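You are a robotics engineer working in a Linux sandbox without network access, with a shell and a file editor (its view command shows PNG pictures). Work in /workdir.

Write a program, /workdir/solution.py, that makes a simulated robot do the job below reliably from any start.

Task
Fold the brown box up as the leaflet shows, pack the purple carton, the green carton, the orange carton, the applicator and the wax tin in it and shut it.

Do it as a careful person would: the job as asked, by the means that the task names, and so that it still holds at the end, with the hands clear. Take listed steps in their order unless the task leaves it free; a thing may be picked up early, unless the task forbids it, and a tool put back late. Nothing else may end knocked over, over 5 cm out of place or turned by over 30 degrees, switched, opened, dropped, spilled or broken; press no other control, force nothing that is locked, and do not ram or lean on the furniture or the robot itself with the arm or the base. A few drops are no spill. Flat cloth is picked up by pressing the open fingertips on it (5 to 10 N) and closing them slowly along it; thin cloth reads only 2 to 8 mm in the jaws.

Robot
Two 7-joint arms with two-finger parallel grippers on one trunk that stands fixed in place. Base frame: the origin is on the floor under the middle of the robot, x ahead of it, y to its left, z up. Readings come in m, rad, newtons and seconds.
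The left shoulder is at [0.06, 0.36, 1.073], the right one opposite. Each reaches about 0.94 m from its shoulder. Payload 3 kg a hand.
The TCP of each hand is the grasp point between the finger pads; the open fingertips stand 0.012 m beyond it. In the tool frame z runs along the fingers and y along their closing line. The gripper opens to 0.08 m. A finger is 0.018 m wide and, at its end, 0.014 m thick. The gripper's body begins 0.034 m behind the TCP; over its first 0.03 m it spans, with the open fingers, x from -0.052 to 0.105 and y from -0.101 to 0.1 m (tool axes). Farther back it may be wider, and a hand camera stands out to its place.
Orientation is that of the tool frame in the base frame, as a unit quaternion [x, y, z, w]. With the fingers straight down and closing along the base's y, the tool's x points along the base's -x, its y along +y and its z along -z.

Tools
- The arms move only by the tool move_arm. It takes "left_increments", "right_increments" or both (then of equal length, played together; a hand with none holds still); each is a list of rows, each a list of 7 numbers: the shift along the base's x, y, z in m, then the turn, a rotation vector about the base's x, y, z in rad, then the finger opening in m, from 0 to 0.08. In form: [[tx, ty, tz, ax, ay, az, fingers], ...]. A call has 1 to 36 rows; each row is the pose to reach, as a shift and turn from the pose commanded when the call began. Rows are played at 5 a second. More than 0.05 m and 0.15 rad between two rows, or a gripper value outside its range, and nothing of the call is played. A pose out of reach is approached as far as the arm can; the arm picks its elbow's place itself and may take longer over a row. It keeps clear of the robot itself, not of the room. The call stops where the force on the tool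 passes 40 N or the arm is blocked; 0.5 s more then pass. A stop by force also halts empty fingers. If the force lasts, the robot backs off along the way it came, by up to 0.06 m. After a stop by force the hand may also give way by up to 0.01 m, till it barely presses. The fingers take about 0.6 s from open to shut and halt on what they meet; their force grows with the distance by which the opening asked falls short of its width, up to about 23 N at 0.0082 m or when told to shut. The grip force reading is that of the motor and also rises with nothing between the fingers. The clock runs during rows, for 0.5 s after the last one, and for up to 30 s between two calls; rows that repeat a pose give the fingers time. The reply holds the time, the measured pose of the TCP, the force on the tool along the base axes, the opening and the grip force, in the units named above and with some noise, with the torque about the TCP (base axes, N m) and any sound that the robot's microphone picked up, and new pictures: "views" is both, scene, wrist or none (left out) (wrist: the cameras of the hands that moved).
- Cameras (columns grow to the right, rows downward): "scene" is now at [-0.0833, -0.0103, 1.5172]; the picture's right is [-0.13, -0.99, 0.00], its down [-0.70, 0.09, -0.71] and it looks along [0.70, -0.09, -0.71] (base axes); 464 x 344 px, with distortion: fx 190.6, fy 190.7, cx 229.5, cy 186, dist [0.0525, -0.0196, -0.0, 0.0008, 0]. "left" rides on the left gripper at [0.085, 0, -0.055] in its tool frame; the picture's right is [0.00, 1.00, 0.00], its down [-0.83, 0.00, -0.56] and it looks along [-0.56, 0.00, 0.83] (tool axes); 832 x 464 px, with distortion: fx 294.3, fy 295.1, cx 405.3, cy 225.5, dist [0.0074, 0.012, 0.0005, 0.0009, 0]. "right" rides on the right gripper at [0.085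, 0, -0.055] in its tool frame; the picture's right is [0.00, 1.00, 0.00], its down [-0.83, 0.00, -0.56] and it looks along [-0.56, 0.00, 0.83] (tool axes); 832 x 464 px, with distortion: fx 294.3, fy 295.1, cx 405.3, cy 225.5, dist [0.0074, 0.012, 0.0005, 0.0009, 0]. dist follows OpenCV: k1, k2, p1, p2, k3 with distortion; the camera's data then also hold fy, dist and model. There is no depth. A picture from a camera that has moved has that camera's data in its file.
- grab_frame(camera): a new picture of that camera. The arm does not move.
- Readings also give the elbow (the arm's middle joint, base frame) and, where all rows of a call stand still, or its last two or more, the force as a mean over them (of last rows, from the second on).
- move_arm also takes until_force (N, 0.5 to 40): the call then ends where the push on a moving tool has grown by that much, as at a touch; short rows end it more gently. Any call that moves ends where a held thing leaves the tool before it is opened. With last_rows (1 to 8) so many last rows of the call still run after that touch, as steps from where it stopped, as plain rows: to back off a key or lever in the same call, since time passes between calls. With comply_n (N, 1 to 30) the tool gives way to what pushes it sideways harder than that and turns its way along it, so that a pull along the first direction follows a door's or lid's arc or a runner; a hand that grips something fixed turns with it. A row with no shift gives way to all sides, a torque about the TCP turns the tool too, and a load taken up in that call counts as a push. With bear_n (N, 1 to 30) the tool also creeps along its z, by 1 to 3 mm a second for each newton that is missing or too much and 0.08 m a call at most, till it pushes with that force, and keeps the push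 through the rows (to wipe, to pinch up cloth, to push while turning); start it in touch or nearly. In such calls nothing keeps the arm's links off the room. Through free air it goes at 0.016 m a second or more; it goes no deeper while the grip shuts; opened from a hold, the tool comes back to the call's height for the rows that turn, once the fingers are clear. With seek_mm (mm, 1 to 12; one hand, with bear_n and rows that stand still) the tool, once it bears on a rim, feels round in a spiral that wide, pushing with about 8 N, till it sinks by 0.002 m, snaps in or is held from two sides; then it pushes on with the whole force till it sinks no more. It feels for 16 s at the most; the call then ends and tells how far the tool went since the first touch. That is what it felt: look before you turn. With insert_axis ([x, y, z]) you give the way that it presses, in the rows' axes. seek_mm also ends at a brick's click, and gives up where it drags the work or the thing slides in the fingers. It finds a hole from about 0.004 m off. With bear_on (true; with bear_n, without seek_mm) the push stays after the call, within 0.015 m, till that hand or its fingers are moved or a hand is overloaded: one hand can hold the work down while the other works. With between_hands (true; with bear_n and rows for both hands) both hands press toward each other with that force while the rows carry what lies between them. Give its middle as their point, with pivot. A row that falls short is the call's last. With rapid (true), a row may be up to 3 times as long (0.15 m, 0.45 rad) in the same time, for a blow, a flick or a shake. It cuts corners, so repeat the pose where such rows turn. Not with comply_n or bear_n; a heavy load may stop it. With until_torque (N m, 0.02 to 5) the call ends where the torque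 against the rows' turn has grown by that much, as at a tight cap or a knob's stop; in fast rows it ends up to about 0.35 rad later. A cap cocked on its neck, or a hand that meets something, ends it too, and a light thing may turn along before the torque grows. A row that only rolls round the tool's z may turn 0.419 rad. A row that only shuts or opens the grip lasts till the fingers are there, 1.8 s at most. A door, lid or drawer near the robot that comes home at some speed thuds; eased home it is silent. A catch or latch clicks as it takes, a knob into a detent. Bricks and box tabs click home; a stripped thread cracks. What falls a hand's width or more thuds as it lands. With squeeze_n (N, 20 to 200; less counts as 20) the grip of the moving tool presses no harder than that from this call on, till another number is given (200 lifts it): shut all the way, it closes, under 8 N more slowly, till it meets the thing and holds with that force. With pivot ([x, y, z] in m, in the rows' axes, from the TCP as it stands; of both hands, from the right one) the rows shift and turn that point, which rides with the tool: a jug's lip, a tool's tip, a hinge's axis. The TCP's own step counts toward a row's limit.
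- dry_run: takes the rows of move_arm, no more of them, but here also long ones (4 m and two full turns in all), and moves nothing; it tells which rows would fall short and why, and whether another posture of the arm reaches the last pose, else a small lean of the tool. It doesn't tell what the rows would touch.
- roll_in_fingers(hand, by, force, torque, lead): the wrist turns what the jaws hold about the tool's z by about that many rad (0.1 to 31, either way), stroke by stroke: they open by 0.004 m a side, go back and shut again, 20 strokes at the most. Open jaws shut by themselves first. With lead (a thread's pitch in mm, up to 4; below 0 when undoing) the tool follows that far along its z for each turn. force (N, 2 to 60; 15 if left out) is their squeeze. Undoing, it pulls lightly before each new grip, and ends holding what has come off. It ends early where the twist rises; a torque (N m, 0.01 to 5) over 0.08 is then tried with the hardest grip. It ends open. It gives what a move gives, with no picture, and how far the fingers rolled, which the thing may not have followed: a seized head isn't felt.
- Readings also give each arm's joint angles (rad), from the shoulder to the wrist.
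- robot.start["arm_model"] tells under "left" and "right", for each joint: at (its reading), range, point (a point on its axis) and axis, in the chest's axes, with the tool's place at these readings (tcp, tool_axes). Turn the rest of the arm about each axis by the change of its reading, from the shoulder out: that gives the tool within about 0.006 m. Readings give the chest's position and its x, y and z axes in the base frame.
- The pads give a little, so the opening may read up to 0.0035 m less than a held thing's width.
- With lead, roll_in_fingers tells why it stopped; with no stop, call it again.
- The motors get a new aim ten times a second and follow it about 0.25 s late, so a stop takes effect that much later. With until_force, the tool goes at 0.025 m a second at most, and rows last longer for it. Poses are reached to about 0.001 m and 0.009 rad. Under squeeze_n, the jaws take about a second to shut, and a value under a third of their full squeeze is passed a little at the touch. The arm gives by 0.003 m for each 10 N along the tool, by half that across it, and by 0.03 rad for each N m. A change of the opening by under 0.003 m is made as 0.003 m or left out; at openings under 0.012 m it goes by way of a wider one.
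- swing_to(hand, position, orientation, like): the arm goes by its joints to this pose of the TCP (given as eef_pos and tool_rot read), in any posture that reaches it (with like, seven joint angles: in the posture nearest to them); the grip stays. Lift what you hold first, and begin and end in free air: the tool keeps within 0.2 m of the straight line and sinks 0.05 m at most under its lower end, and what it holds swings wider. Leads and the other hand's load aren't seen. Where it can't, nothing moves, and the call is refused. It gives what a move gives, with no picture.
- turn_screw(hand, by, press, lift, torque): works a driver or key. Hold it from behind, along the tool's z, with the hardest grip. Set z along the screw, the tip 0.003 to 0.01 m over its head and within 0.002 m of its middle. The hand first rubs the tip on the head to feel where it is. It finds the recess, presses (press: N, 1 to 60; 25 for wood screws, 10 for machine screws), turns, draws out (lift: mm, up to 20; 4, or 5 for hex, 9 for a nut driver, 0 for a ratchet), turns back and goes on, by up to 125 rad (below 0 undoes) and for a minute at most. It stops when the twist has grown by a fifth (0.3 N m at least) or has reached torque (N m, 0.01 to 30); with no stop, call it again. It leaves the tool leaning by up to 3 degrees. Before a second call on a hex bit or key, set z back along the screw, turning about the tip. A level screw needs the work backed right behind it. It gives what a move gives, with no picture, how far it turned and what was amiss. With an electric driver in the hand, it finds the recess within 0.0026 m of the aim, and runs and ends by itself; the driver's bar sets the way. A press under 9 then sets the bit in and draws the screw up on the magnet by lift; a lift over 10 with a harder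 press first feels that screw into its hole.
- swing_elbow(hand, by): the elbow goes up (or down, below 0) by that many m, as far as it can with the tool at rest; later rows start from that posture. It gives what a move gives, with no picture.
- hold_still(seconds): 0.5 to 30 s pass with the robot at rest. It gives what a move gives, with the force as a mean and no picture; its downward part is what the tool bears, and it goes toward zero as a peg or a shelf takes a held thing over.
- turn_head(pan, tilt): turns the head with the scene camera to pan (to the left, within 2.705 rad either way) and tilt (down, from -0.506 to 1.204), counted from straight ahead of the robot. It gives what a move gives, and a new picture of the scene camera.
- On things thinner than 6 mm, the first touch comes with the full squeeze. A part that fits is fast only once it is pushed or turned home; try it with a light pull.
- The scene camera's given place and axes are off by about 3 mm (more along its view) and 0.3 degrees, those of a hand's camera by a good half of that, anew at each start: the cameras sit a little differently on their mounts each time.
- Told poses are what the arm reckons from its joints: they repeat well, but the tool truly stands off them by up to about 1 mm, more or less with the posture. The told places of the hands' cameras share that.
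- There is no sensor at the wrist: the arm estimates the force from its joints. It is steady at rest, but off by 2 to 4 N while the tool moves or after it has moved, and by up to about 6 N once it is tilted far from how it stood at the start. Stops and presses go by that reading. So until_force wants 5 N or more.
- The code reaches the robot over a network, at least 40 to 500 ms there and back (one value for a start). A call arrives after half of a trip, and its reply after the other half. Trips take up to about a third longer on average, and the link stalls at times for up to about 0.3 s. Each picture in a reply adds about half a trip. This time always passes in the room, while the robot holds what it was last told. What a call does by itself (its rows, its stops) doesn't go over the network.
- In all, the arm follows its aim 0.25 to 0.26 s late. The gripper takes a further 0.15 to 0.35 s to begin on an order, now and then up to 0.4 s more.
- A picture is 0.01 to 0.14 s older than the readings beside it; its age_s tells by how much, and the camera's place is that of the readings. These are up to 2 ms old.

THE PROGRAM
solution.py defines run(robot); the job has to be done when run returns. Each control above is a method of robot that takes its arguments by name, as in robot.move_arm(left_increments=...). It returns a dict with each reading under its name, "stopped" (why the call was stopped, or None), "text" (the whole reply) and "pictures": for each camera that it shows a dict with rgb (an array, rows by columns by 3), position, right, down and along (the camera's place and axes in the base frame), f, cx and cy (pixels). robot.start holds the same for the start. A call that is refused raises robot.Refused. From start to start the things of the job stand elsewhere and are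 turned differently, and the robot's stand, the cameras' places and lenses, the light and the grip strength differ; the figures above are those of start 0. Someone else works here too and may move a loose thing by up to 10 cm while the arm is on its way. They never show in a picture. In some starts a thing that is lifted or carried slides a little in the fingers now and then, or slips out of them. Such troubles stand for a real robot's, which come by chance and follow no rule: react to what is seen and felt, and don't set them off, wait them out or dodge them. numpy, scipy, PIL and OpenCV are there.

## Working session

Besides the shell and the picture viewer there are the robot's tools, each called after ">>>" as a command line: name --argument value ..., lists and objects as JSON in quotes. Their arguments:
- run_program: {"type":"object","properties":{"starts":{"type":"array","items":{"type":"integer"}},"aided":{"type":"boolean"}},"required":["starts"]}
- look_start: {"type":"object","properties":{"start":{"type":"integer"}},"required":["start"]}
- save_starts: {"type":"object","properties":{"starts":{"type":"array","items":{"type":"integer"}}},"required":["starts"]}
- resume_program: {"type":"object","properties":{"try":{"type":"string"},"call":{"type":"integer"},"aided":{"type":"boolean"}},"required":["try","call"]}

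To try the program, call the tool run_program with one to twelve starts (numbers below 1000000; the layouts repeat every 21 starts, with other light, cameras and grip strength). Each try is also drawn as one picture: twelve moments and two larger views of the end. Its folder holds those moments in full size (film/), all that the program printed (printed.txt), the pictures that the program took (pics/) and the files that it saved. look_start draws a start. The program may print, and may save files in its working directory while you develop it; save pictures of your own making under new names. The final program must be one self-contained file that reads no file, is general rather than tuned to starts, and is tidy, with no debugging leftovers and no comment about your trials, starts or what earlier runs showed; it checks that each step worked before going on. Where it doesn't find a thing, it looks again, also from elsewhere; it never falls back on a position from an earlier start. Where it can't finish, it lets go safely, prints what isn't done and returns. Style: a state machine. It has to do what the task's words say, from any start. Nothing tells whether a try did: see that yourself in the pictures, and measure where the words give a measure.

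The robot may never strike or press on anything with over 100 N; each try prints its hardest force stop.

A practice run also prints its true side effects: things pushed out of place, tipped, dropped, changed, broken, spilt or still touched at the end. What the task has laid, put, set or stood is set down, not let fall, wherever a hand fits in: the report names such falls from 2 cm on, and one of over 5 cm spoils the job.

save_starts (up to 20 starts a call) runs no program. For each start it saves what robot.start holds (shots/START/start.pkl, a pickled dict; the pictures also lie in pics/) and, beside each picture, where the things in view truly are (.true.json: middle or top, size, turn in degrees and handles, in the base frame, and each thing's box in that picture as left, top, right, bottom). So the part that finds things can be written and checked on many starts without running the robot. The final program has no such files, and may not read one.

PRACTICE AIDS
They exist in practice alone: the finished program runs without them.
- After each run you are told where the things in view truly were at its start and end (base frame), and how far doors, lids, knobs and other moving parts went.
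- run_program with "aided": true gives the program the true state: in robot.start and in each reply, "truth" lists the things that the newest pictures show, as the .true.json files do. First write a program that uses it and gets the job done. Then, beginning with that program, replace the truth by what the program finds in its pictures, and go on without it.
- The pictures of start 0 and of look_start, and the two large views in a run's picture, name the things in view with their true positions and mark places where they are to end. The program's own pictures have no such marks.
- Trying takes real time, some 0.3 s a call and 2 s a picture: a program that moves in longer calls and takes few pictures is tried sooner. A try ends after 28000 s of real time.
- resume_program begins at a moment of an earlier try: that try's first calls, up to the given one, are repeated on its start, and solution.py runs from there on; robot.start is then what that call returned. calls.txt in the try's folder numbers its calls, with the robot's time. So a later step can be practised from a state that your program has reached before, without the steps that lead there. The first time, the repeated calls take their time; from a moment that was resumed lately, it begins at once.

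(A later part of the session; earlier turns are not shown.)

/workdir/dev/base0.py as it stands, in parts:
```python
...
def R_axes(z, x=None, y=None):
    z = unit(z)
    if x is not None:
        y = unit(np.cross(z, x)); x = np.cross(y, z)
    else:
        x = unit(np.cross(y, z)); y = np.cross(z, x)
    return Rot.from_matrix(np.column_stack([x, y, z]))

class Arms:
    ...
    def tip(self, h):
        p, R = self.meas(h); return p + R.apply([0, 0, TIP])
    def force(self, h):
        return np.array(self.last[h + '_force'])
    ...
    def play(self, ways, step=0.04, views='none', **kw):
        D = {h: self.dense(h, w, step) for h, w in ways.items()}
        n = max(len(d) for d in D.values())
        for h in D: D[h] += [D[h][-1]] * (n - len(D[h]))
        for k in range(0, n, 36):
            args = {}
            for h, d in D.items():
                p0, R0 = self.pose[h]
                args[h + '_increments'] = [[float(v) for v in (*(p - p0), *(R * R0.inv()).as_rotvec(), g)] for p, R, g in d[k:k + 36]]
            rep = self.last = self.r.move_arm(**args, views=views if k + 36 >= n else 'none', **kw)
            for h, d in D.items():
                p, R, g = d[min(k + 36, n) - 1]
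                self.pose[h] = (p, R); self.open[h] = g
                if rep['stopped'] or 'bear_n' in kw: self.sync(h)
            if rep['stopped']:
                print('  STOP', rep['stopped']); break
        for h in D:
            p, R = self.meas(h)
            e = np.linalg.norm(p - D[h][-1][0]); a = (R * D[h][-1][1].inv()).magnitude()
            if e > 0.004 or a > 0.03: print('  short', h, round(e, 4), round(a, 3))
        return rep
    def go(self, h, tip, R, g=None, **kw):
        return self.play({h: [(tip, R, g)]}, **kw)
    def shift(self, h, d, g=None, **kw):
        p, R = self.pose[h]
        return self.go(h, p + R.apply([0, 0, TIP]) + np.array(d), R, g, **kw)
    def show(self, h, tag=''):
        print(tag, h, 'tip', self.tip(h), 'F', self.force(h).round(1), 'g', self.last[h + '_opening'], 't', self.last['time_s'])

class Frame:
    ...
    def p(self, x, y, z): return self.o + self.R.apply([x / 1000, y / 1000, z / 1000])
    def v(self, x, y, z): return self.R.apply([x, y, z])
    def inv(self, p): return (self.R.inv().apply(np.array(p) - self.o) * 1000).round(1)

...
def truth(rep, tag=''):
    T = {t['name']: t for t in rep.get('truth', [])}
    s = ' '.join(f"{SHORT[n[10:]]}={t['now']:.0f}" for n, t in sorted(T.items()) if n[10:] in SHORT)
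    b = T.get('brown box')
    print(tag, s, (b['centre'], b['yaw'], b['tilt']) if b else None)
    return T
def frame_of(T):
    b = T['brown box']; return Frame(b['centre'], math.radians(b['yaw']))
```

```bash
cd /workdir; grep -v '^\.\.\.' runs/005_start8/printed.txt | cut -c1-150
```

```text
 BW=-0 FW=-0 LS=0 LID=0 RBE=0 RFE=-0 RW=0 RS=0 WT=-0 ([0.679, -0.132, 0.741], 171.0, 0)
  STOP stopped in row 1 (left hand): the force on the tool changed by as much as was asked; the commanded pose now lies on the row's line, as far alon
  short left 0.0123 0.004
 left tip [ 0.6977 -0.0132  0.7473] F [-2.2  3.2  1.3] g 0.0 t 5.8
 left tip [ 0.698  -0.0133  0.7472] F [-4.2  4.   6.5] g 0.0 t 6.9
 right tip [ 0.4964 -0.1639  0.7548] F [-0.4 -1.6  0.4] g 0.0 t 8.7
 right tip [ 0.4964 -0.1644  0.7356] F [ 0.1 -0.9  0.1] g 0.0 t 10.3
 right tip [ 0.4965 -0.1644  0.7368] F [ 0.  -1.1 -0.7] g 0.0 t 11.3
[168.2  60.2  -2.8] right tip [ 0.5034 -0.1652  0.7372] F [-1.4 -1.3 -0.8] g 0.0 t 12.3
[165.5  59.8  -2.9] right tip [ 0.5062 -0.1652  0.7371] F [-1.6 -1.2 -0.5] g 0.0 t 13.3
[163.4  60.3  -3.1] right tip [ 0.5082 -0.166   0.7369] F [-1.2 -1.4 -0.4] g 0.0 t 14.3
[162.4  59.7  -3.8] right tip [ 0.5093 -0.1656  0.7362] F [-3.7  0.5 -1.2] g 0.0 t 15.3
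 left tip [ 0.6983 -0.0134  0.7472] F [-3.2  3.5  6.2] g 0.0 t 15.3
[162.2  60.5  -1.2] right tip [ 0.5094 -0.1664  0.7388] F [-2.9 -2.3 -3.5] g 0.0 t 16.5
5 BW=-0 FW=-0 IW=-0 LFE=0 RBE=0 RFE=0 RW=0 RS=0 WT=0 ([0.68, -0.133, 0.741], 171.0, 0)
[159.9  59.9   4.8] right tip [ 0.5117 -0.1662  0.7448] F [ 0.2 -1.7 -0.5] g 0.0 t 17.9
10 BW=-0 FW=-0 IW=-0 LFE=0 LS=0 RBE=0 RFE=0 RS=0 WT=0 ([0.682, -0.133, 0.742], 171.0, 0)
[158.2  60.3  12.6] right tip [ 0.5133 -0.1668  0.7526] F [ 1.  -1.8  0.4] g 0.0 t 19.4
20 BW=-0 FW=-0 IW=-0 LFE=0 LS=0 RBE=0 RFE=0 RS=0 WT=0 ([0.682, -0.133, 0.742], 171.0, 0)
[154.5  60.6  19.4] right tip [ 0.5169 -0.1677  0.7594] F [-0.2 -1.5 -0.3] g 0.0 t 21.0
30 BW=-0 FW=-0 IW=-0 LFE=0 LS=0 RBE=0 RFE=0 RS=0 WT=0 ([0.682, -0.133, 0.742], 171.0, 0)
```

```bash
cd /workdir; sed -i "s/print('  STOP', rep\['stopped'\]); break/if 'as much as was asked' not in rep['stopped']: print('  STOP', rep['stopped'][:120])\n                return rep/" dev/base0.py
cat dev/base0.py > solution.py; cat >> solution.py <<'E'
def run(robot):
    A = Arms(robot)
    B = frame_of(truth(robot.start))
    RL = R_axes(B.v(0, 0.3, -1), x=B.v(0, -1, 0))
    RR = R_axes(B.v(0, 0, -1), x=B.v(1, 0, 0))
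    A.play({'left': [(B.p(40, -120, 150), RL, 0), (B.p(40, -120, 15), RL, 0)], 'right': [(B.p(175, 70, 150), RR, 0)]})
    rep = A.go('left', B.p(40, -120, -5), RL, until_force=6)
    A.shift('left', [0, 0, -0.007]); A.show('left')
    def trial(name, R, g, off, zoff):
        nonlocal B
        x0 = 154.5 + off
        A.go('right', B.p(x0 + 6, 70, 30), R, g)
        A.go('right', B.p(x0 + 6, 70, 10 + zoff), R, g)
        A.go('right', B.p(x0 + 6, 70, -3 + zoff), R, until_force=5)
        z0 = B.inv(A.tip('right'))[2] + 0.8
        A.go('right', B.p(x0 + 6, 70, z0), R)
        A.go('right', B.p(x0 - 5, 70, z0), R, until_force=8)
        x1 = B.inv(A.tip('right'))[0]
        print(name, 'z0', z0, 'x1-x0', round(x1 - x0, 1), A.force('right'))
        for a in (4, 12, 25):
            rep = A.go('right', B.p(x1 - 0.8 - 53 * (1 - math.cos(math.radians(a))) - a * 0.04, 70, z0 + 53 * math.sin(math.radians(a))), R, step=0.002, views='wrist')
            T = {t['name']: t for t in rep['truth']}
            print('   ', a, T.get('brown box right side', {}).get('now'), T['brown box']['centre'], A.force('right'))
        rep = A.go('right', B.p(x1 + 20, 70, 60), R, views='wrist')
        B = frame_of(truth(rep))
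    trial('xface', RR, 0, 9, 0)
    t = 0.08
    trial('pad', R_axes(B.v(-t, 0, -1), x=B.v(0, 1, 0)), 0.08, -40, 4)
    trial('back', R_axes(B.v(0, 0, -1), x=B.v(0, 1, 0)), 0.0, 14, 0)
E
```

```text
(no output)
```

>>> run_program --starts '[0]' --aided true

```text
start 0: the program ran to its end; ended at 47 s after 30 calls; force stops 2, the hardest at 40 N; side effects: care box front is still touched; picture: runs/006_start0/film.png
truly, at the start (base frame, m): brown box middle [0.702, -0.223, 0.741], turned 176.0 degrees; purple carton middle [0.873, 0.088, 0.757], turned 68.0 degrees; brown box inside top [0.702, -0.224, 0.743], turned 176.0 degrees; green carton middle [0.813, 0.113, 0.753], turned 68.0 degrees; orange carton middle [0.753, 0.137, 0.754], turned 68.0 degrees; applicator middle [0.699, 0.16, 0.755], turned 68.0 degrees; wax tin middle [0.639, 0.184, 0.754], turned 68.0 degrees; brown box right side middle [0.574, -0.214, 0.741], turned to 0.0 degrees (shut 90.0, open 0.0); brown box right front ear middle [0.583, -0.096, 0.741], turned to -0.0 degrees (shut 90.0, open 0.0); brown box right back ear middle [0.566, -0.331, 0.741], turned to 0.0 degrees (shut 90.0, open 0.0); brown box front wall middle [0.711, -0.105, 0.741], turned to -0.0 degrees (shut 90.0, open 0.0); brown box back wall middle [0.694, -0.341, 0.741], turned to -0.0 degrees (shut 90.0, open 0.0); blue goods tray middle [0.757, 0.136, 0.744], turned 68.0 degrees; brown box wall top middle [0.713, -0.075, 0.741], turned to -0.0 degrees (shut 90.0, open 0.0); brown box right lid wing middle [0.568, -0.448, 0.741], turned to 0.0 degrees (shut 90.0, open 0.0); brown box inner wall middle [0.715, -0.046, 0.741], turned to -0.0 degrees (shut 90.0, open 0.0)
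truly, at the end (base frame, m): brown box middle [0.72, -0.224, 0.742], turned 176.0 degrees; purple carton middle [0.873, 0.088, 0.757], turned 68.0 degrees; brown box inside top [0.72, -0.226, 0.743], turned 176.0 degrees; green carton middle [0.813, 0.113, 0.753], turned 68.0 degrees; orange carton middle [0.753, 0.137, 0.754], turned 68.0 degrees; applicator middle [0.699, 0.16, 0.755], turned 68.0 degrees; wax tin middle [0.639, 0.184, 0.754], turned 68.0 degrees; brown box front wall middle [0.727, -0.106, 0.741], turned to -0.0 degrees (shut 90.0, open 0.0); brown box wall top middle [0.729, -0.076, 0.742], turned to 0.3 degrees (shut 90.0, open 0.0); brown box right front ear middle [0.6, -0.099, 0.742], turned to 0.0 degrees (shut 90.0, open 0.0); brown box inner wall middle [0.731, -0.047, 0.742], turned to -0.0 degrees (shut 90.0, open 0.0); brown box right back ear middle [0.585, -0.334, 0.742], turned to 0.0 degrees (shut 90.0, open 0.0); brown box right side middle [0.592, -0.216, 0.742], turned to 0.0 degrees (shut 90.0, open 0.0); brown box left front ear middle [0.855, -0.115, 0.742], turned to 0.0 degrees (shut 90.0, open 0.0); brown box right lid wing middle [0.588, -0.451, 0.742], turned to 0.0 degrees (shut 90.0, open 0.0); brown box back wall middle [0.713, -0.342, 0.741], turned to 0.0 degrees (shut 90.0, open 0.0)
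truly, parts that move: brown box right side turns from 90 (shut) to 0 (open) degrees: 0 at the start, 0 to 0.2 on the way, 0 at the end; brown box right front ear turns from 90 (shut) to 0 (open) degrees: -0 at the start, -0 to -0 on the way, 0 at the end; brown box right back ear turns from 90 (shut) to 0 (open) degrees: 0 at the start, 0 to 0 on the way, 0 at the end; brown box front wall turns from 90 (shut) to 0 (open) degrees: -0 at the start, -0 to -0 on the way, -0 at the end; brown box back wall turns from 90 (shut) to 0 (open) degrees: -0 at the start, -0 to -0 on the way, 0 at the end; brown box wall top turns from 90 (shut) to 0 (open) degrees: -0 at the start, -0 to 0.3 on the way, 0.3 at the end; brown box right lid wing turns from 90 (shut) to 0 (open) degrees: 0 at the start, 0 to 0 on the way, 0 at the end; brown box inner wall turns from 90 (shut) to 0 (open) degrees: -0 at the start, -0 to -0 on the way, -0 at the end
 BW=-0 FW=-0 IW=-0 RBE=0 RFE=-0 RW=0 RS=0 WT=-0 ([0.702, -0.223, 0.741], 176.0, 0)
  short left 0.0067 0.004
 left tip [ 0.6708 -0.1013  0.7451] F [-3.5  0.4 11.2] g 0.0 t 6.6
  STOP stopped in row 1 (right hand): the force on the tool passed its limit at 40 N (the readings are from after the stop); th
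xface z0 1.5 x1-x0 -4.5 [-0.7 -1.1  2.6]
    4 0.2 [0.706, -0.223, 0.742] [ 0.2 -0.6  1.6]
    12 0.2 [0.706, -0.223, 0.741] [0.4 0.7 2.2]
    25 0.2 [0.707, -0.223, 0.741] [-0.2  0.6  0.7]
 BW=0 FW=-0 IW=-0 LFE=0 RBE=0 RFE=0 RW=0 RS=0 WT=0 ([0.707, -0.223, 0.741], 176.0, 0)
pad z0 5.1 x1-x0 -5.7 [-1.6 -0.2 -0.8]
    4 0.2 [0.713, -0.224, 0.742] [-2.4  0.1  0.4]
    12 0.2 [0.713, -0.224, 0.742] [-0.5  0.   1. ]
    25 0.2 [0.713, -0.224, 0.742] [-1.1  0.9  2.3]
 BW=0 FW=-0 IW=-0 LFE=0 RBE=0 RFE=0 RW=0 RS=0 WT=0 ([0.714, -0.224, 0.742], 176.0, 0)
  STOP stopped in row 1 (right hand): the force on the tool passed its limit at 40 N (the readings are from after the stop); th
back z0 1.1 x1-x0 -4.7 [-1.8 -0.7  2.4]
    4 0.0 [0.72, -0.224, 0.742] [-0.2  0.4  1.5]
    12 0.0 [0.72, -0.224, 0.742] [-0.1 -0.4  1.7]
    25 0.0 [0.72, -0.224, 0.741] [-1.8  0.8  1.5]
 BW=0 FW=-0 IW=-0 LFE=0 RBE=0 RFE=0 RW=0 RS=0 WT=0 ([0.72, -0.224, 0.742], 176.0, 0)
```

```bash
cd /workdir
cat dev/base0.py > solution.py; cat >> solution.py <<'E'
def run(robot):
    A = Arms(robot)
    B = frame_of(truth(robot.start))
    RL = R_axes(B.v(0, 0.15, -1), x=B.v(0, -1, 0))
    RR = R_axes(B.v(0, 0, -1), x=B.v(1, 0, 0))
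    A.play({'left': [(B.p(50, -110, 150), RL, 0), (B.p(50, -110, 8), RL, 0)], 'right': [(B.p(175, 70, 150), RR, 0)]})
    A.play({'left': [(B.p(50, -110, 8), RL, 0)] * 12}, bear_n=25, bear_on=True); A.show('left')
    def trial(name, R, g, off, zoff):
        nonlocal B
        x0 = 154.5 + off
        A.go('right', B.p(x0 + 6, 70, 30), R, g)
        A.go('right', B.p(x0 + 6, 70, 4 + zoff), R, g)
        A.go('right', B.p(x0 + 6, 70, -3 + zoff), R, until_force=5, step=0.001)
        z0 = B.inv(A.tip('right'))[2] + 0.6
        A.go('right', B.p(x0 + 6, 70, z0), R)
        A.go('right', B.p(x0 - 3, 70, z0), R, until_force=8, step=0.001)
        x1 = B.inv(A.tip('right'))[0]
        print(name, 'z0', z0, 'x1-x0', round(x1 - x0, 1), A.force('right'), A.force('left'))
        for a in (2, 5, 12, 25):
            rep = A.go('right', B.p(x1 - 1.2 - 53 * (1 - math.cos(math.radians(a))) - a * 0.04, 70, z0 + 53 * math.sin(math.radians(a))), R, step=0.002, views='wrist')
            T = {t['name']: t for t in rep['truth']}
            print('   ', a, T.get('brown box right side', {}).get('now'), T['brown box']['centre'], A.force('right'), A.force('left'))
        rep = A.go('right', B.p(x1 + 20, 70, 60), R, views='wrist')
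        B = frame_of(truth(rep))
    trial('xface', RR, 0, 9, 0)
    t = 0.08
    trial('pad', R_axes(B.v(-t, 0, -1), x=B.v(0, 1, 0)), 0.08, -40, 4)
E
```

```text
(no output)
```

>>> run_program --starts '[0]' --aided true

```text
start 0: the program ran to its end; ended at 41 s after 22 calls; force stops 0; side effects: care box front is still touched; picture: runs/007_start0/film.png
truly, at the start (base frame, m): brown box middle [0.702, -0.223, 0.741], turned 176.0 degrees; purple carton middle [0.873, 0.088, 0.757], turned 68.0 degrees; brown box inside top [0.702, -0.224, 0.743], turned 176.0 degrees; green carton middle [0.813, 0.113, 0.753], turned 68.0 degrees; orange carton middle [0.753, 0.137, 0.754], turned 68.0 degrees; applicator middle [0.699, 0.16, 0.755], turned 68.0 degrees; wax tin middle [0.639, 0.184, 0.754], turned 68.0 degrees; brown box right side middle [0.574, -0.214, 0.741], turned to 0.0 degrees (shut 90.0, open 0.0); brown box right front ear middle [0.583, -0.096, 0.741], turned to -0.0 degrees (shut 90.0, open 0.0); brown box right back ear middle [0.566, -0.331, 0.741], turned to 0.0 degrees (shut 90.0, open 0.0); brown box front wall middle [0.711, -0.105, 0.741], turned to -0.0 degrees (shut 90.0, open 0.0); brown box back wall middle [0.694, -0.341, 0.741], turned to -0.0 degrees (shut 90.0, open 0.0); blue goods tray middle [0.757, 0.136, 0.744], turned 68.0 degrees; brown box wall top middle [0.713, -0.075, 0.741], turned to -0.0 degrees (shut 90.0, open 0.0); brown box right lid wing middle [0.568, -0.448, 0.741], turned to 0.0 degrees (shut 90.0, open 0.0); brown box inner wall middle [0.715, -0.046, 0.741], turned to -0.0 degrees (shut 90.0, open 0.0)
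truly, at the end (base frame, m): brown box middle [0.707, -0.226, 0.742], turned 176.0 degrees; purple carton middle [0.873, 0.088, 0.757], turned 68.0 degrees; brown box inside top [0.707, -0.228, 0.743], turned 176.0 degrees; green carton middle [0.813, 0.113, 0.753], turned 68.0 degrees; orange carton middle [0.753, 0.137, 0.754], turned 68.0 degrees; applicator middle [0.699, 0.16, 0.755], turned 68.0 degrees; wax tin middle [0.639, 0.184, 0.754], turned 68.0 degrees; brown box front wall middle [0.714, -0.108, 0.741], turned to 0.1 degrees (shut 90.0, open 0.0); brown box wall top middle [0.716, -0.078, 0.741], turned to 0.5 degrees (shut 90.0, open 0.0); brown box right front ear middle [0.587, -0.1, 0.743], turned to 1.3 degrees (shut 90.0, open 0.0); brown box inner wall middle [0.718, -0.049, 0.742], turned to -0.0 degrees (shut 90.0, open 0.0); brown box right back ear middle [0.571, -0.335, 0.743], turned to -0.0 degrees (shut 90.0, open 0.0); brown box right side middle [0.579, -0.217, 0.742], turned to 1.1 degrees (shut 90.0, open 0.0); brown box back wall middle [0.699, -0.344, 0.742], turned to -0.3 degrees (shut 90.0, open 0.0); brown box left front ear middle [0.842, -0.117, 0.742], turned to 1.3 degrees (shut 90.0, open 0.0); brown box right lid wing middle [0.574, -0.452, 0.742], turned to 0.0 degrees (shut 90.0, open 0.0)
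truly, parts that move: brown box right side turns from 90 (shut) to 0 (open) degrees: 0 at the start, 0 to 2.3 on the way, 1.1 at the end; brown box right front ear turns from 90 (shut) to 0 (open) degrees: -0 at the start, -0 to 1.3 on the way, 1.3 at the end; brown box right back ear turns from 90 (shut) to 0 (open) degrees: 0 at the start, 0 to 0 on the way, -0 at the end; brown box front wall turns from 90 (shut) to 0 (open) degrees: -0 at the start, -0 to 0.8 on the way, 0.1 at the end; brown box back wall turns from 90 (shut) to 0 (open) degrees: -0 at the start, -1.2 to -0 on the way, -0.3 at the end; brown box wall top turns from 90 (shut) to 0 (open) degrees: -0 at the start, -0 to 0.5 on the way, 0.5 at the end; brown box right lid wing turns from 90 (shut) to 0 (open) degrees: 0 at the start, 0 to 0 on the way, 0 at the end; brown box inner wall turns from 90 (shut) to 0 (open) degrees: -0 at the start, -0 to -0 on the way, -0 at the end
 BW=-0 FW=-0 IW=-0 RBE=0 RFE=-0 RW=0 RS=0 WT=-0 ([0.702, -0.223, 0.741], 176.0, 0)
  short left 0.0057 0.007
 left tip [ 0.6622 -0.1124  0.7436] F [-6.5  6.1 24.4] g 0.0 t 7.2
xface z0 1.2 x1-x0 -3.0 [-1.6  1.   1.7] [-4.3  3.7 23.8]
    2 0.7 [0.705, -0.225, 0.742] [-3.8 -0.6  1.9] [-3.8  3.1 23.7]
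    5 1.6 [0.705, -0.225, 0.742] [-3.1  0.7  1.3] [-4.1  3.5 23.5]
    12 1.3 [0.706, -0.225, 0.742] [-0.3 -1.5  1.4] [-3.6  3.4 23.1]
    25 1.3 [0.706, -0.225, 0.742] [-0.9  0.4  1.4] [-3.8  3.2 23.1]
 BW=-0 FW=0 IW=-0 LFE=1 RBE=-0 RFE=1 RW=0 RS=1 WT=0 ([0.706, -0.225, 0.742], 176.0, 0)
pad z0 5.0 x1-x0 0.3 [-1.2  0.4  1.6] [-4.9  4.3 25.3]
    2 0.9 [0.706, -0.226, 0.742] [-3.8 -1.2  0. ] [-4.3  3.8 25.1]
    5 2.3 [0.707, -0.226, 0.743] [-4.2 -1.6  0.4] [-3.2  3.1 24.5]
    12 1.1 [0.707, -0.226, 0.742] [-0.1  1.   1.7] [-3.   2.7 24. ]
    25 1.1 [0.707, -0.226, 0.742] [-0.5  0.9  1.3] [-3.2  2.9 24.5]
 BW=-0 FW=0 IW=-0 LFE=1 RBE=-0 RFE=1 RW=0 RS=1 WT=0 ([0.707, -0.226, 0.742], 176.0, 0)
```

```bash
cd /workdir; cat dev/base0.py > solution.py; cat >> solution.py <<'E'
def run(robot):
    A = Arms(robot)
    B = frame_of(truth(robot.start))
    RL = R_axes(B.v(0, 0.0, -1), x=B.v(0, -1, 0))
    RR = R_axes(B.v(0, 0, -1), x=B.v(1, 0, 0))
    A.play({'left': [(B.p(0, -75, 150), RL, 0), (B.p(0, -75, 8), RL, 0)], 'right': [(B.p(120, 70, 150), RR, 0)]})
    A.play({'left': [(B.p(0, -75, 8), RL, 0)] * 12}, bear_n=28, bear_on=True); A.show('left')
    R = R_axes(B.v(0.08, 0, -1), x=B.v(0, 1, 0))
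    x0 = -154.5 + 40
    A.go('right', B.p(x0 - 4, 80, 100), R, 0.08)
    A.go('right', B.p(x0 - 4, 80, 8), R)
    A.go('right', B.p(x0 - 4, 80, 0), R, until_force=5, step=0.001)
    z0 = B.inv(A.tip('right'))[2] + 0.6
    A.go('right', B.p(x0 - 4, 80, z0), R)
    def rp(tag, rep):
        T = {t['name']: t for t in rep.get('truth', [])}
        print(tag, T.get('brown box left side', {}).get('now'), B.inv(T['brown box']['centre'])[:2] if T else '', 'R', B.inv(A.tip('right')), A.force('right'), 'L', B.inv(A.tip('left')), A.force('left'))
    for d in (-1, 1, 2, 3, 4):
        rp(d, A.go('right', B.p(x0 + d, 80, z0), R, views='wrist'))
    for i in range(2):
        A.last = robot.hold_still(seconds=1); rp('h', A.last)
    for a in (2, 5, 12, 25):
        rp(a, A.go('right', B.p(x0 + 5.5 + 53 * (1 - math.cos(math.radians(a))) + a * 0.1, 80, z0 + 53 * math.sin(math.radians(a))), R, step=0.002, views='wrist'))
E
```

```text
(no output)
```

>>> run_program --starts '[12]' --aided true

```text
start 12: the program ran to its end; ended at 26 s after 17 calls; force stops 1, the hardest at 40 N; side effects: care box is still touched; picture: runs/008_start12/film.png
truly, at the start (base frame, m): brown box middle [0.678, -0.055, 0.741], turned -178.0 degrees; purple carton middle [0.589, 0.243, 0.757], turned -92.0 degrees; brown box inside top [0.678, -0.057, 0.743], turned -178.0 degrees; green carton middle [0.653, 0.241, 0.753], turned -92.0 degrees; orange carton middle [0.717, 0.238, 0.754], turned -92.0 degrees; applicator middle [0.776, 0.236, 0.755], turned -92.0 degrees; wax tin middle [0.841, 0.233, 0.754], turned -92.0 degrees; brown box right back ear middle [0.554, -0.177, 0.741], turned to 0.0 degrees (shut 90.0, open 0.0); brown box back wall middle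 [0.682, -0.173, 0.741], turned to -0.0 degrees (shut 90.0, open 0.0); brown box right side middle [0.55, -0.06, 0.741], turned to 0.0 degrees (shut 90.0, open 0.0); brown box right lid wing middle [0.568, -0.294, 0.741], turned to 0.0 degrees (shut 90.0, open 0.0); brown box lid middle [0.686, -0.286, 0.741], turned to 0.0 degrees (shut 90.0, open 0.0); brown box left back ear middle [0.81, -0.168, 0.741], turned to 0.0 degrees (shut 90.0, open 0.0); brown box right front ear middle [0.546, 0.058, 0.741], turned to -0.0 degrees (shut 90.0, open 0.0); brown box left lid wing middle [0.804, -0.286, 0.741], turned to 0.0 degrees (shut 90.0, open 0.0); brown box left side middle [0.806, -0.051, 0.741], turned to 0.0 degrees (shut 90.0, open 0.0)
truly, at the end (base frame, m): brown box middle [0.673, -0.056, 0.741], turned -178.0 degrees; purple carton middle [0.589, 0.243, 0.757], turned -92.0 degrees; brown box inside top [0.673, -0.057, 0.743], turned -178.0 degrees; green carton middle [0.653, 0.241, 0.753], turned -92.0 degrees; orange carton middle [0.717, 0.238, 0.754], turned -92.0 degrees; applicator middle [0.776, 0.236, 0.755], turned -92.0 degrees; wax tin middle [0.841, 0.233, 0.754], turned -92.0 degrees; brown box front wall middle [0.669, 0.063, 0.742], turned to 0.0 degrees (shut 90.0, open 0.0); brown box left back ear middle [0.804, -0.169, 0.742], turned to 0.0 degrees (shut 90.0, open 0.0); brown box wall top middle [0.668, 0.093, 0.742], turned to -0.0 degrees (shut 90.0, open 0.0); brown box left side middle [0.801, -0.052, 0.742], turned to 0.0 degrees (shut 90.0, open 0.0); brown box inner wall middle [0.668, 0.122, 0.742], turned to -0.0 degrees (shut 90.0, open 0.0); brown box back wall middle [0.676, -0.174, 0.741], turned to -0.0 degrees (shut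 90.0, open 0.0); brown box left front ear middle [0.797, 0.066, 0.742], turned to 0.0 degrees (shut 90.0, open 0.0); brown box right front ear middle [0.541, 0.058, 0.742], turned to 0.0 degrees (shut 90.0, open 0.0); brown box right side middle [0.545, -0.059, 0.742], turned to 0.0 degrees (shut 90.0, open 0.0)
truly, parts that move: brown box right back ear turns from 90 (shut) to 0 (open) degrees: 0 at the start, 0 to 0 on the way, 0 at the end; brown box back wall turns from 90 (shut) to 0 (open) degrees: -0 at the start, -0 to -0 on the way, -0 at the end; brown box right side turns from 90 (shut) to 0 (open) degrees: 0 at the start, 0 to 0 on the way, 0 at the end; brown box right lid wing turns from 90 (shut) to 0 (open) degrees: 0 at the start, 0 to 0 on the way, 0 at the end; brown box lid turns from 90 (shut) to 0 (open) degrees: 0 at the start, 0 to 0 on the way, 0 at the end; brown box left back ear turns from 90 (shut) to 0 (open) degrees: 0 at the start, 0 to 0 on the way, 0 at the end; brown box right front ear turns from 90 (shut) to 0 (open) degrees: -0 at the start, -0 to -0 on the way, 0 at the end; brown box left lid wing turns from 90 (shut) to 0 (open) degrees: 0 at the start, 0 to 0 on the way, 0 at the end
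 BW=-0 LBE=0 LW=0 LS=0 LID=0 RBE=0 RFE=-0 RW=0 RS=0 ([0.678, -0.055, 0.741], -178.0, 0)
  STOP stopped in row 3 (left hand): the force on the tool passed its limit at 40 N (the readings are from after the stop); the
 left tip [0.676  0.0198 0.7435] F [ 0.3 -0.4  0.5] g 0.0 t 5.5
-1 0.0 [0. 0.] R [-114.9   80.1    4.1] [-1.4  0.7 -0.7] L [ -0.6 -74.7   3.5] [0.5 0.9 0. ]
1 0.0 [ 1. -0.] R [-113.2   80.3    4.7] [ 1.2 -0.6 -0.4] L [ -0.6 -74.7   3.5] [0.2 1.1 0.4]
2 -0.0 [ 2.  -0.1] R [-112.3   79.5    4.3] [ 0.4 -0.9 -0.4] L [ -0.6 -74.7   3.5] [0.  1.1 0.7]
3 -0.0 [ 3.  -0.1] R [-111.2   79.7    4.2] [-0.1 -0.4 -1.1] L [ -0.6 -74.7   3.5] [0.2 0.9 0.3]
4 -0.0 [ 4.  -0.1] R [-110.4   80.1    4.3] [ 0.8 -1.2 -1.3] L [ -0.6 -74.7   3.5] [0.3 1.1 0.4]
h -0.0 [ 4.  -0.1] R [-110.4   80.     4.2] [ 0.6 -1.2 -1.2] L [ -0.6 -74.7   3.5] [0.  1.1 0.4]
h -0.0 [ 4.  -0.1] R [-110.4   80.     4.2] [ 0.6 -1.3 -1.2] L [ -0.6 -74.7   3.5] [0.1 0.9 0.3]
2 0.0 [5.  0.8] R [-108.2   80.     6.1] [ 0.3 -1.2 -0.1] L [ -0.6 -74.7   3.5] [0.4 0.9 0. ]
5 0.0 [5.  0.8] R [-107.9   80.1    8.4] [-1.3 -0.4 -1.6] L [ -0.6 -74.7   3.5] [0.5 1.1 0.2]
12 0.0 [5.  0.8] R [-106.3   80.2   15.2] [-0.5  0.1 -1.3] L [ -0.6 -74.7   3.5] [0.2 0.9 0.2]
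25 0.0 [5.  0.8] R [-101.4   80.    26.8] [-0.5 -0.5 -1.8] L [ -0.6 -74.7   3.5] [0.1 1.6 0.3]
```

```bash
cd /workdir; python3 - <<'E'
s=open('solution.py').read()
s=s.replace("A.play({'left': [(B.p(0, -75, 8), RL, 0)] * 12}, bear_n=28, bear_on=True); A.show('left')","A.go('left', B.p(0, -75, -5), RL, step=0.002); A.show('left')")
open('solution.py','w').write(s)
E
```

```text
(no output)
```

>>> run_program --starts '[12]' --aided true

```text
start 12: the program ran to its end; ended at 27 s after 17 calls; force stops 0; side effects: care box is still touched; picture: runs/009_start12/film.png
truly, at the start (base frame, m): brown box middle [0.678, -0.055, 0.741], turned -178.0 degrees; purple carton middle [0.589, 0.243, 0.757], turned -92.0 degrees; brown box inside top [0.678, -0.057, 0.743], turned -178.0 degrees; green carton middle [0.653, 0.241, 0.753], turned -92.0 degrees; orange carton middle [0.717, 0.238, 0.754], turned -92.0 degrees; applicator middle [0.776, 0.236, 0.755], turned -92.0 degrees; wax tin middle [0.841, 0.233, 0.754], turned -92.0 degrees; brown box right back ear middle [0.554, -0.177, 0.741], turned to 0.0 degrees (shut 90.0, open 0.0); brown box back wall middle [0.682, -0.173, 0.741], turned to -0.0 degrees (shut 90.0, open 0.0); brown box right side middle [0.55, -0.06, 0.741], turned to 0.0 degrees (shut 90.0, open 0.0); brown box right lid wing middle [0.568, -0.294, 0.741], turned to 0.0 degrees (shut 90.0, open 0.0); brown box lid middle [0.686, -0.286, 0.741], turned to 0.0 degrees (shut 90.0, open 0.0); brown box left back ear middle [0.81, -0.168, 0.741], turned to 0.0 degrees (shut 90.0, open 0.0); brown box right front ear middle [0.546, 0.058, 0.741], turned to -0.0 degrees (shut 90.0, open 0.0); brown box left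 lid wing middle [0.804, -0.286, 0.741], turned to 0.0 degrees (shut 90.0, open 0.0); brown box left side middle [0.806, -0.051, 0.741], turned to 0.0 degrees (shut 90.0, open 0.0)
truly, at the end (base frame, m): brown box middle [0.674, -0.056, 0.742], turned -178.0 degrees; purple carton middle [0.589, 0.243, 0.757], turned -92.0 degrees; brown box inside top [0.674, -0.057, 0.743], turned -178.0 degrees; green carton middle [0.653, 0.241, 0.753], turned -92.0 degrees; orange carton middle [0.717, 0.238, 0.754], turned -92.0 degrees; applicator middle [0.776, 0.236, 0.755], turned -92.0 degrees; wax tin middle [0.841, 0.233, 0.754], turned -92.0 degrees; brown box front wall middle [0.67, 0.063, 0.742], turned to 0.0 degrees (shut 90.0, open 0.0); brown box left back ear middle [0.805, -0.17, 0.742], turned to 0.0 degrees (shut 90.0, open 0.0); brown box wall top middle [0.67, 0.092, 0.742], turned to -0.0 degrees (shut 90.0, open 0.0); brown box left side middle [0.802, -0.052, 0.742], turned to 0.0 degrees (shut 90.0, open 0.0); brown box inner wall middle [0.669, 0.122, 0.742], turned to -0.0 degrees (shut 90.0, open 0.0); brown box back wall middle [0.677, -0.174, 0.741], turned to -0.0 degrees (shut 90.0, open 0.0); brown box left front ear middle [0.798, 0.065, 0.742], turned to 0.0 degrees (shut 90.0, open 0.0); brown box right front ear middle [0.542, 0.058, 0.742], turned to 0.0 degrees (shut 90.0, open 0.0); brown box right side middle [0.546, -0.059, 0.742], turned to 0.0 degrees (shut 90.0, open 0.0)
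truly, parts that move: brown box right back ear turns from 90 (shut) to 0 (open) degrees: 0 at the start, 0 to 0 on the way, -0 at the end; brown box back wall turns from 90 (shut) to 0 (open) degrees: -0 at the start, -0 to -0 on the way, -0 at the end; brown box right side turns from 90 (shut) to 0 (open) degrees: 0 at the start, 0 to 0 on the way, 0 at the end; brown box right lid wing turns from 90 (shut) to 0 (open) degrees: 0 at the start, 0 to 0 on the way, 0 at the end; brown box lid turns from 90 (shut) to 0 (open) degrees: 0 at the start, 0 to 0 on the way, 0 at the end; brown box left back ear turns from 90 (shut) to 0 (open) degrees: 0 at the start, 0 to 0 on the way, 0 at the end; brown box right front ear turns from 90 (shut) to 0 (open) degrees: -0 at the start, -0 to -0 on the way, 0 at the end; brown box left lid wing turns from 90 (shut) to 0 (open) degrees: 0 at the start, 0 to 0 on the way, 0 at the end
 BW=-0 LBE=0 LW=0 LS=0 LID=0 RBE=0 RFE=-0 RW=0 RS=0 ([0.678, -0.055, 0.741], -178.0, 0)
  short left 0.0084 0.005
 left tip [0.6763 0.0196 0.7434] F [-3.9  2.7 15.4] g 0.0 t 6.5
-1 0.0 [0. 0.] R [-116.    80.2    3.9] [-0.4 -0.4  0.4] L [ -1.  -74.6   3.5] [ 0.3 -1.3  0.5]
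1 0.0 [0. 0.] R [-114.2   80.3    4.4] [ 0.7 -0.6 -0.3] L [ -1.  -74.5   3.5] [ 0.4 -1.2  0.5]
2 -0.0 [ 1. -0.] R [-113.    80.1    4. ] [ 0.6 -0.3 -1.8] L [ -1.  -74.5   3.5] [ 0.4 -1.2  0.3]
3 -0.0 [ 2.  -0.1] R [-111.8   80.3    4. ] [ 0.7 -1.6 -1.7] L [ -1.  -74.5   3.5] [ 0.1 -1.2  0.7]
4 -0.0 [ 3.  -0.1] R [-111.1   80.6    4.2] [ 0.  -1.7 -1.6] L [ -1.  -74.5   3.5] [ 0.4 -1.4  0.4]
h -0.0 [ 3.  -0.1] R [-111.    80.6    4.1] [ 0.1 -1.7 -1.4] L [ -1.  -74.5   3.5] [ 0.3 -1.4  0.5]
h -0.0 [ 3.  -0.1] R [-111.    80.6    4.1] [ 0.1 -1.8 -1.6] L [ -1.  -74.5   3.5] [ 0.2 -1.4  0.4]
2 0.0 [4.  0.9] R [-109.3   80.5    5.6] [-0.7 -0.5 -1.4] L [ -1.  -74.5   3.5] [ 0.4 -1.5  0.5]
5 0.0 [4.  0.9] R [-108.2   80.8    8.6] [-1.2  1.2 -2. ] L [ -1.  -74.5   3.5] [ 0.3 -1.4  0.2]
12 0.0 [4.  0.9] R [-107.3   80.1   14.7] [-2.1 -0.6 -1.6] L [ -1.  -74.5   3.5] [ 0.4 -1.5  0.5]
25 0.0 [4.  0.9] R [-101.9   80.5   26.3] [-0.5 -0.1 -1.3] L [ -1.  -74.5   3.5] [ 0.1 -1.5  0.4]
```

```bash
cd /workdir; python3 - <<'E'
s=open('solution.py').read()
s=s.replace("A.go('left', B.p(0, -75, -5), RL, step=0.002); A.show('left')","rep = A.go('left', B.p(0, -75, 1), RL, step=0.002); A.show('left'); rep = robot.move_arm(left_increments=[[0]*7]*8, bear_n=25, bear_on=True); A.last = rep; A.show('left'); print(rep['text'].split('head pan')[1])")
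open('solution.py','w').write(s)
E
```

```text
(no output)
```

>>> run_program --starts '[12]' --aided true

```text
start 12: the program ran to its end; ended at 30 s after 18 calls; force stops 0; side effects: care box is still touched; picture: runs/010_start12/film.png
truly, at the start (base frame, m): brown box middle [0.678, -0.055, 0.741], turned -178.0 degrees; purple carton middle [0.589, 0.243, 0.757], turned -92.0 degrees; brown box inside top [0.678, -0.057, 0.743], turned -178.0 degrees; green carton middle [0.653, 0.241, 0.753], turned -92.0 degrees; orange carton middle [0.717, 0.238, 0.754], turned -92.0 degrees; applicator middle [0.776, 0.236, 0.755], turned -92.0 degrees; wax tin middle [0.841, 0.233, 0.754], turned -92.0 degrees; brown box right back ear middle [0.554, -0.177, 0.741], turned to 0.0 degrees (shut 90.0, open 0.0); brown box back wall middle [0.682, -0.173, 0.741], turned to -0.0 degrees (shut 90.0, open 0.0); brown box right side middle [0.55, -0.06, 0.741], turned to 0.0 degrees (shut 90.0, open 0.0); brown box right lid wing middle [0.568, -0.294, 0.741], turned to 0.0 degrees (shut 90.0, open 0.0); brown box lid middle [0.686, -0.286, 0.741], turned to 0.0 degrees (shut 90.0, open 0.0); brown box left back ear middle [0.81, -0.168, 0.741], turned to 0.0 degrees (shut 90.0, open 0.0); brown box right front ear middle [0.546, 0.058, 0.741], turned to -0.0 degrees (shut 90.0, open 0.0); brown box left lid wing middle [0.804, -0.286, 0.741], turned to 0.0 degrees (shut 90.0, open 0.0); brown box left side middle [0.806, -0.051, 0.741], turned to 0.0 degrees (shut 90.0, open 0.0)
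truly, at the end (base frame, m): brown box middle [0.676, -0.057, 0.741], turned -180.0 degrees; purple carton middle [0.589, 0.243, 0.757], turned -92.0 degrees; brown box inside top [0.676, -0.059, 0.743], turned -180.0 degrees; green carton middle [0.653, 0.241, 0.753], turned -92.0 degrees; orange carton middle [0.717, 0.238, 0.754], turned -92.0 degrees; applicator middle [0.776, 0.236, 0.755], turned -92.0 degrees; wax tin middle [0.841, 0.233, 0.754], turned -92.0 degrees; brown box front wall middle [0.675, 0.061, 0.741], turned to 0.0 degrees (shut 90.0, open 0.0); brown box left back ear middle [0.805, -0.173, 0.742], turned to 0.0 degrees (shut 90.0, open 0.0); brown box wall top middle [0.675, 0.091, 0.742], turned to -0.0 degrees (shut 90.0, open 0.0); brown box left side middle [0.805, -0.056, 0.742], turned to 0.0 degrees (shut 90.0, open 0.0); brown box inner wall middle [0.675, 0.121, 0.742], turned to -0.0 degrees (shut 90.0, open 0.0); brown box back wall middle [0.677, -0.175, 0.741], turned to 0.0 degrees (shut 90.0, open 0.0); brown box left front ear middle [0.804, 0.062, 0.742], turned to 0.0 degrees (shut 90.0, open 0.0); brown box right front ear middle [0.547, 0.06, 0.742], turned to 0.0 degrees (shut 90.0, open 0.0); brown box right side middle [0.548, -0.058, 0.741], turned to 0.0 degrees (shut 90.0, open 0.0)
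truly, parts that move: brown box right back ear turns from 90 (shut) to 0 (open) degrees: 0 at the start, 0 to 0 on the way, 0 at the end; brown box back wall turns from 90 (shut) to 0 (open) degrees: -0 at the start, -0 to -0 on the way, 0 at the end; brown box right side turns from 90 (shut) to 0 (open) degrees: 0 at the start, 0 to 0 on the way, 0 at the end; brown box right lid wing turns from 90 (shut) to 0 (open) degrees: 0 at the start, 0 to 0 on the way, 0 at the end; brown box lid turns from 90 (shut) to 0 (open) degrees: 0 at the start, 0 to 0 on the way, 0 at the end; brown box left back ear turns from 90 (shut) to 0 (open) degrees: 0 at the start, 0 to 0 on the way, 0 at the end; brown box right front ear turns from 90 (shut) to 0 (open) degrees: -0 at the start, -0 to -0 on the way, 0 at the end; brown box left lid wing turns from 90 (shut) to 0 (open) degrees: 0 at the start, 0 to 0 on the way, 0 at the end
 BW=-0 LBE=0 LW=0 LS=0 LID=0 RBE=0 RFE=-0 RW=0 RS=0 ([0.678, -0.055, 0.741], -178.0, 0)
 left tip [0.6761 0.0199 0.7434] F [-0.4  0.   3.5] g 0.0 t 5.9
 left tip [0.6767 0.0194 0.7432] F [-7.2  3.9 25.1] g 0.0 t 8.1
, tilt: [0.106, 0.764]
-1 0.0 [-1.  1.] R [-115.    80.4    4.1] [ 2.6 -0.9 -0.5] L [ -1.7 -74.3   3.2] [-5.7  3.1 24.5]
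1 0.0 [-1.  1.] R [-114.6   80.6    4.1] [ 6.  -0.5 -0.9] L [ -1.7 -74.2   3.2] [-6.   2.9 24.8]
2 0.3 [0. 1.] R [-113.9   81.2    4.3] [ 8.2 -0.2 -1.3] L [ -1.7 -73.9   3.2] [-5.7  2.5 24.6]
3 0.8 [0. 1.] R [-113.5   81.5    4.8] [ 8.7 -1.4 -2.1] L [ -1.7 -73.9   3.2] [-5.8  2.5 24.8]
4 0.9 [0. 1.] R [-112.4   82.4    4.9] [ 9.6 -1.9 -1.1] L [ -1.7 -73.4   3.2] [-6.5  2.6 25.6]
h 0.7 [0.1 2. ] R [-112.3   82.4    4.7] [ 9.2 -2.1 -1. ] L [ -1.7 -73.3   3.2] [-6.   2.1 24.6]
h 0.6 [0.1 2. ] R [-112.3   82.4    4.6] [ 9.2 -2.  -1.1] L [ -1.7 -73.3   3.2] [-5.8  2.1 24.7]
  short right 0.0042 0.006
2 3.3 [1.1 2. ] R [-111.1   83.4    7.1] [ 9.4 -3.7 -1.7] L [ -1.5 -73.2   3.2] [-6.1  2.1 24.7]
  short right 0.0041 0.006
5 4.9 [1.1 2. ] R [-110.6   83.5    9. ] [ 7.3 -4.2 -2.2] L [ -1.5 -73.2   3.2] [-6.6  2.1 24.8]
12 0.0 [2.1 1.9] R [-105.9   80.5   15.7] [-1.9 -0.4 -1.3] L [ -1.4 -73.1   3.2] [-6.4  1.7 24.9]
25 0.0 [2.1 1.9] R [-100.7   81.    27.2] [-0.4  0.  -2.2] L [ -1.5 -73.    3.2] [-6.4  1.4 25. ]
```

```bash
cd /workdir; cat >> dev/base0.py <<'E'

def extra(rep):
    t = rep['text'].split('head pan')[1].split('\n', 1)
    return t[1][:200] if len(t) > 1 else ''
class Hinge:
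    """plane frame: o on hinge line at table level, u outward, w up"""
    def __init__(self, B, o, u, xdir):
        self.o = B.p(*o); self.u = B.v(*u); self.w = np.array([0, 0, 1.0]); self.xdir = B.v(*xdir)
    def p(self, a, b): return self.o + (self.u * a + self.w * b) / 1000
    def R(self, psi):
        n = -math.sin(psi) * self.u + math.cos(psi) * self.w
        return R_axes(-n, x=self.xdir)
    def inv(self, p): return (np.array([(p - self.o) @ self.u, (p - self.o) @ self.w]) * 1000).round(1)
    def pose(self, pa, pb, psi, g, gcmd=None):
        """outer tip corner of inner finger at (pa,pb)"""
        k = g / 2 + 14
        return (self.p(pa + k * math.cos(psi), pb + k * math.sin(psi)), self.R(psi), (g if gcmd is None else gcmd) / 1000)
E
cat dev/base0.py > solution.py; cat >> solution.py <<'E'
def run(robot):
    A = Arms(robot)
    B = frame_of(truth(robot.start))
    H = Hinge(B, (101.5, 0, 0), (1, 0, 0), (0, 1, 0))
    def rp(tag, rep):
        T = {t['name']: t for t in rep.get('truth', [])}
        print(tag, T.get('brown box right side', {}).get('now'), B.inv(T['brown box']['centre'])[:2] if T else '', H.inv(A.tip('right')), A.force('right'), rep['right_opening'], rep['right_gripper_force'], extra(rep))
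    a = 24; D = math.radians
    A.play({'right': [H.pose(-a - 14, 80, D(-1.5), 80), H.pose(-a - 14, 8, D(-1.5), 80)]})
    rp('press', A.play({'right': [H.pose(-a - 14, -4, D(-1.0), 80)]}, step=0.003, views='wrist'))
    rp('close', A.play({'right': [H.pose(-a - 14, -4, D(-1.0), 77, 71)] * 3}, views='wrist'))
    def at(th):
        E = np.array([53 * math.cos(D(th)) + a + 14, 1.5 + 53 * math.sin(D(th)) - 3 - 1])
        g = np.linalg.norm(E) - 14
        return H.pose(-a - 14, -4, math.atan2(E[1], E[0]) + D(1), g, g - 7)
    for seq in ((3, 6), (10, 14), (18, 22), (26, 30), (35, 40)):
        rp(seq[-1], A.play({'right': [at(t) for t in seq]}, views='wrist'))
    A.shift('right', [0, 0, 0], 0.08)
    rp('up', A.shift('right', [0, 0, 0.06], views='wrist'))
E
```

```text
(no output)
```

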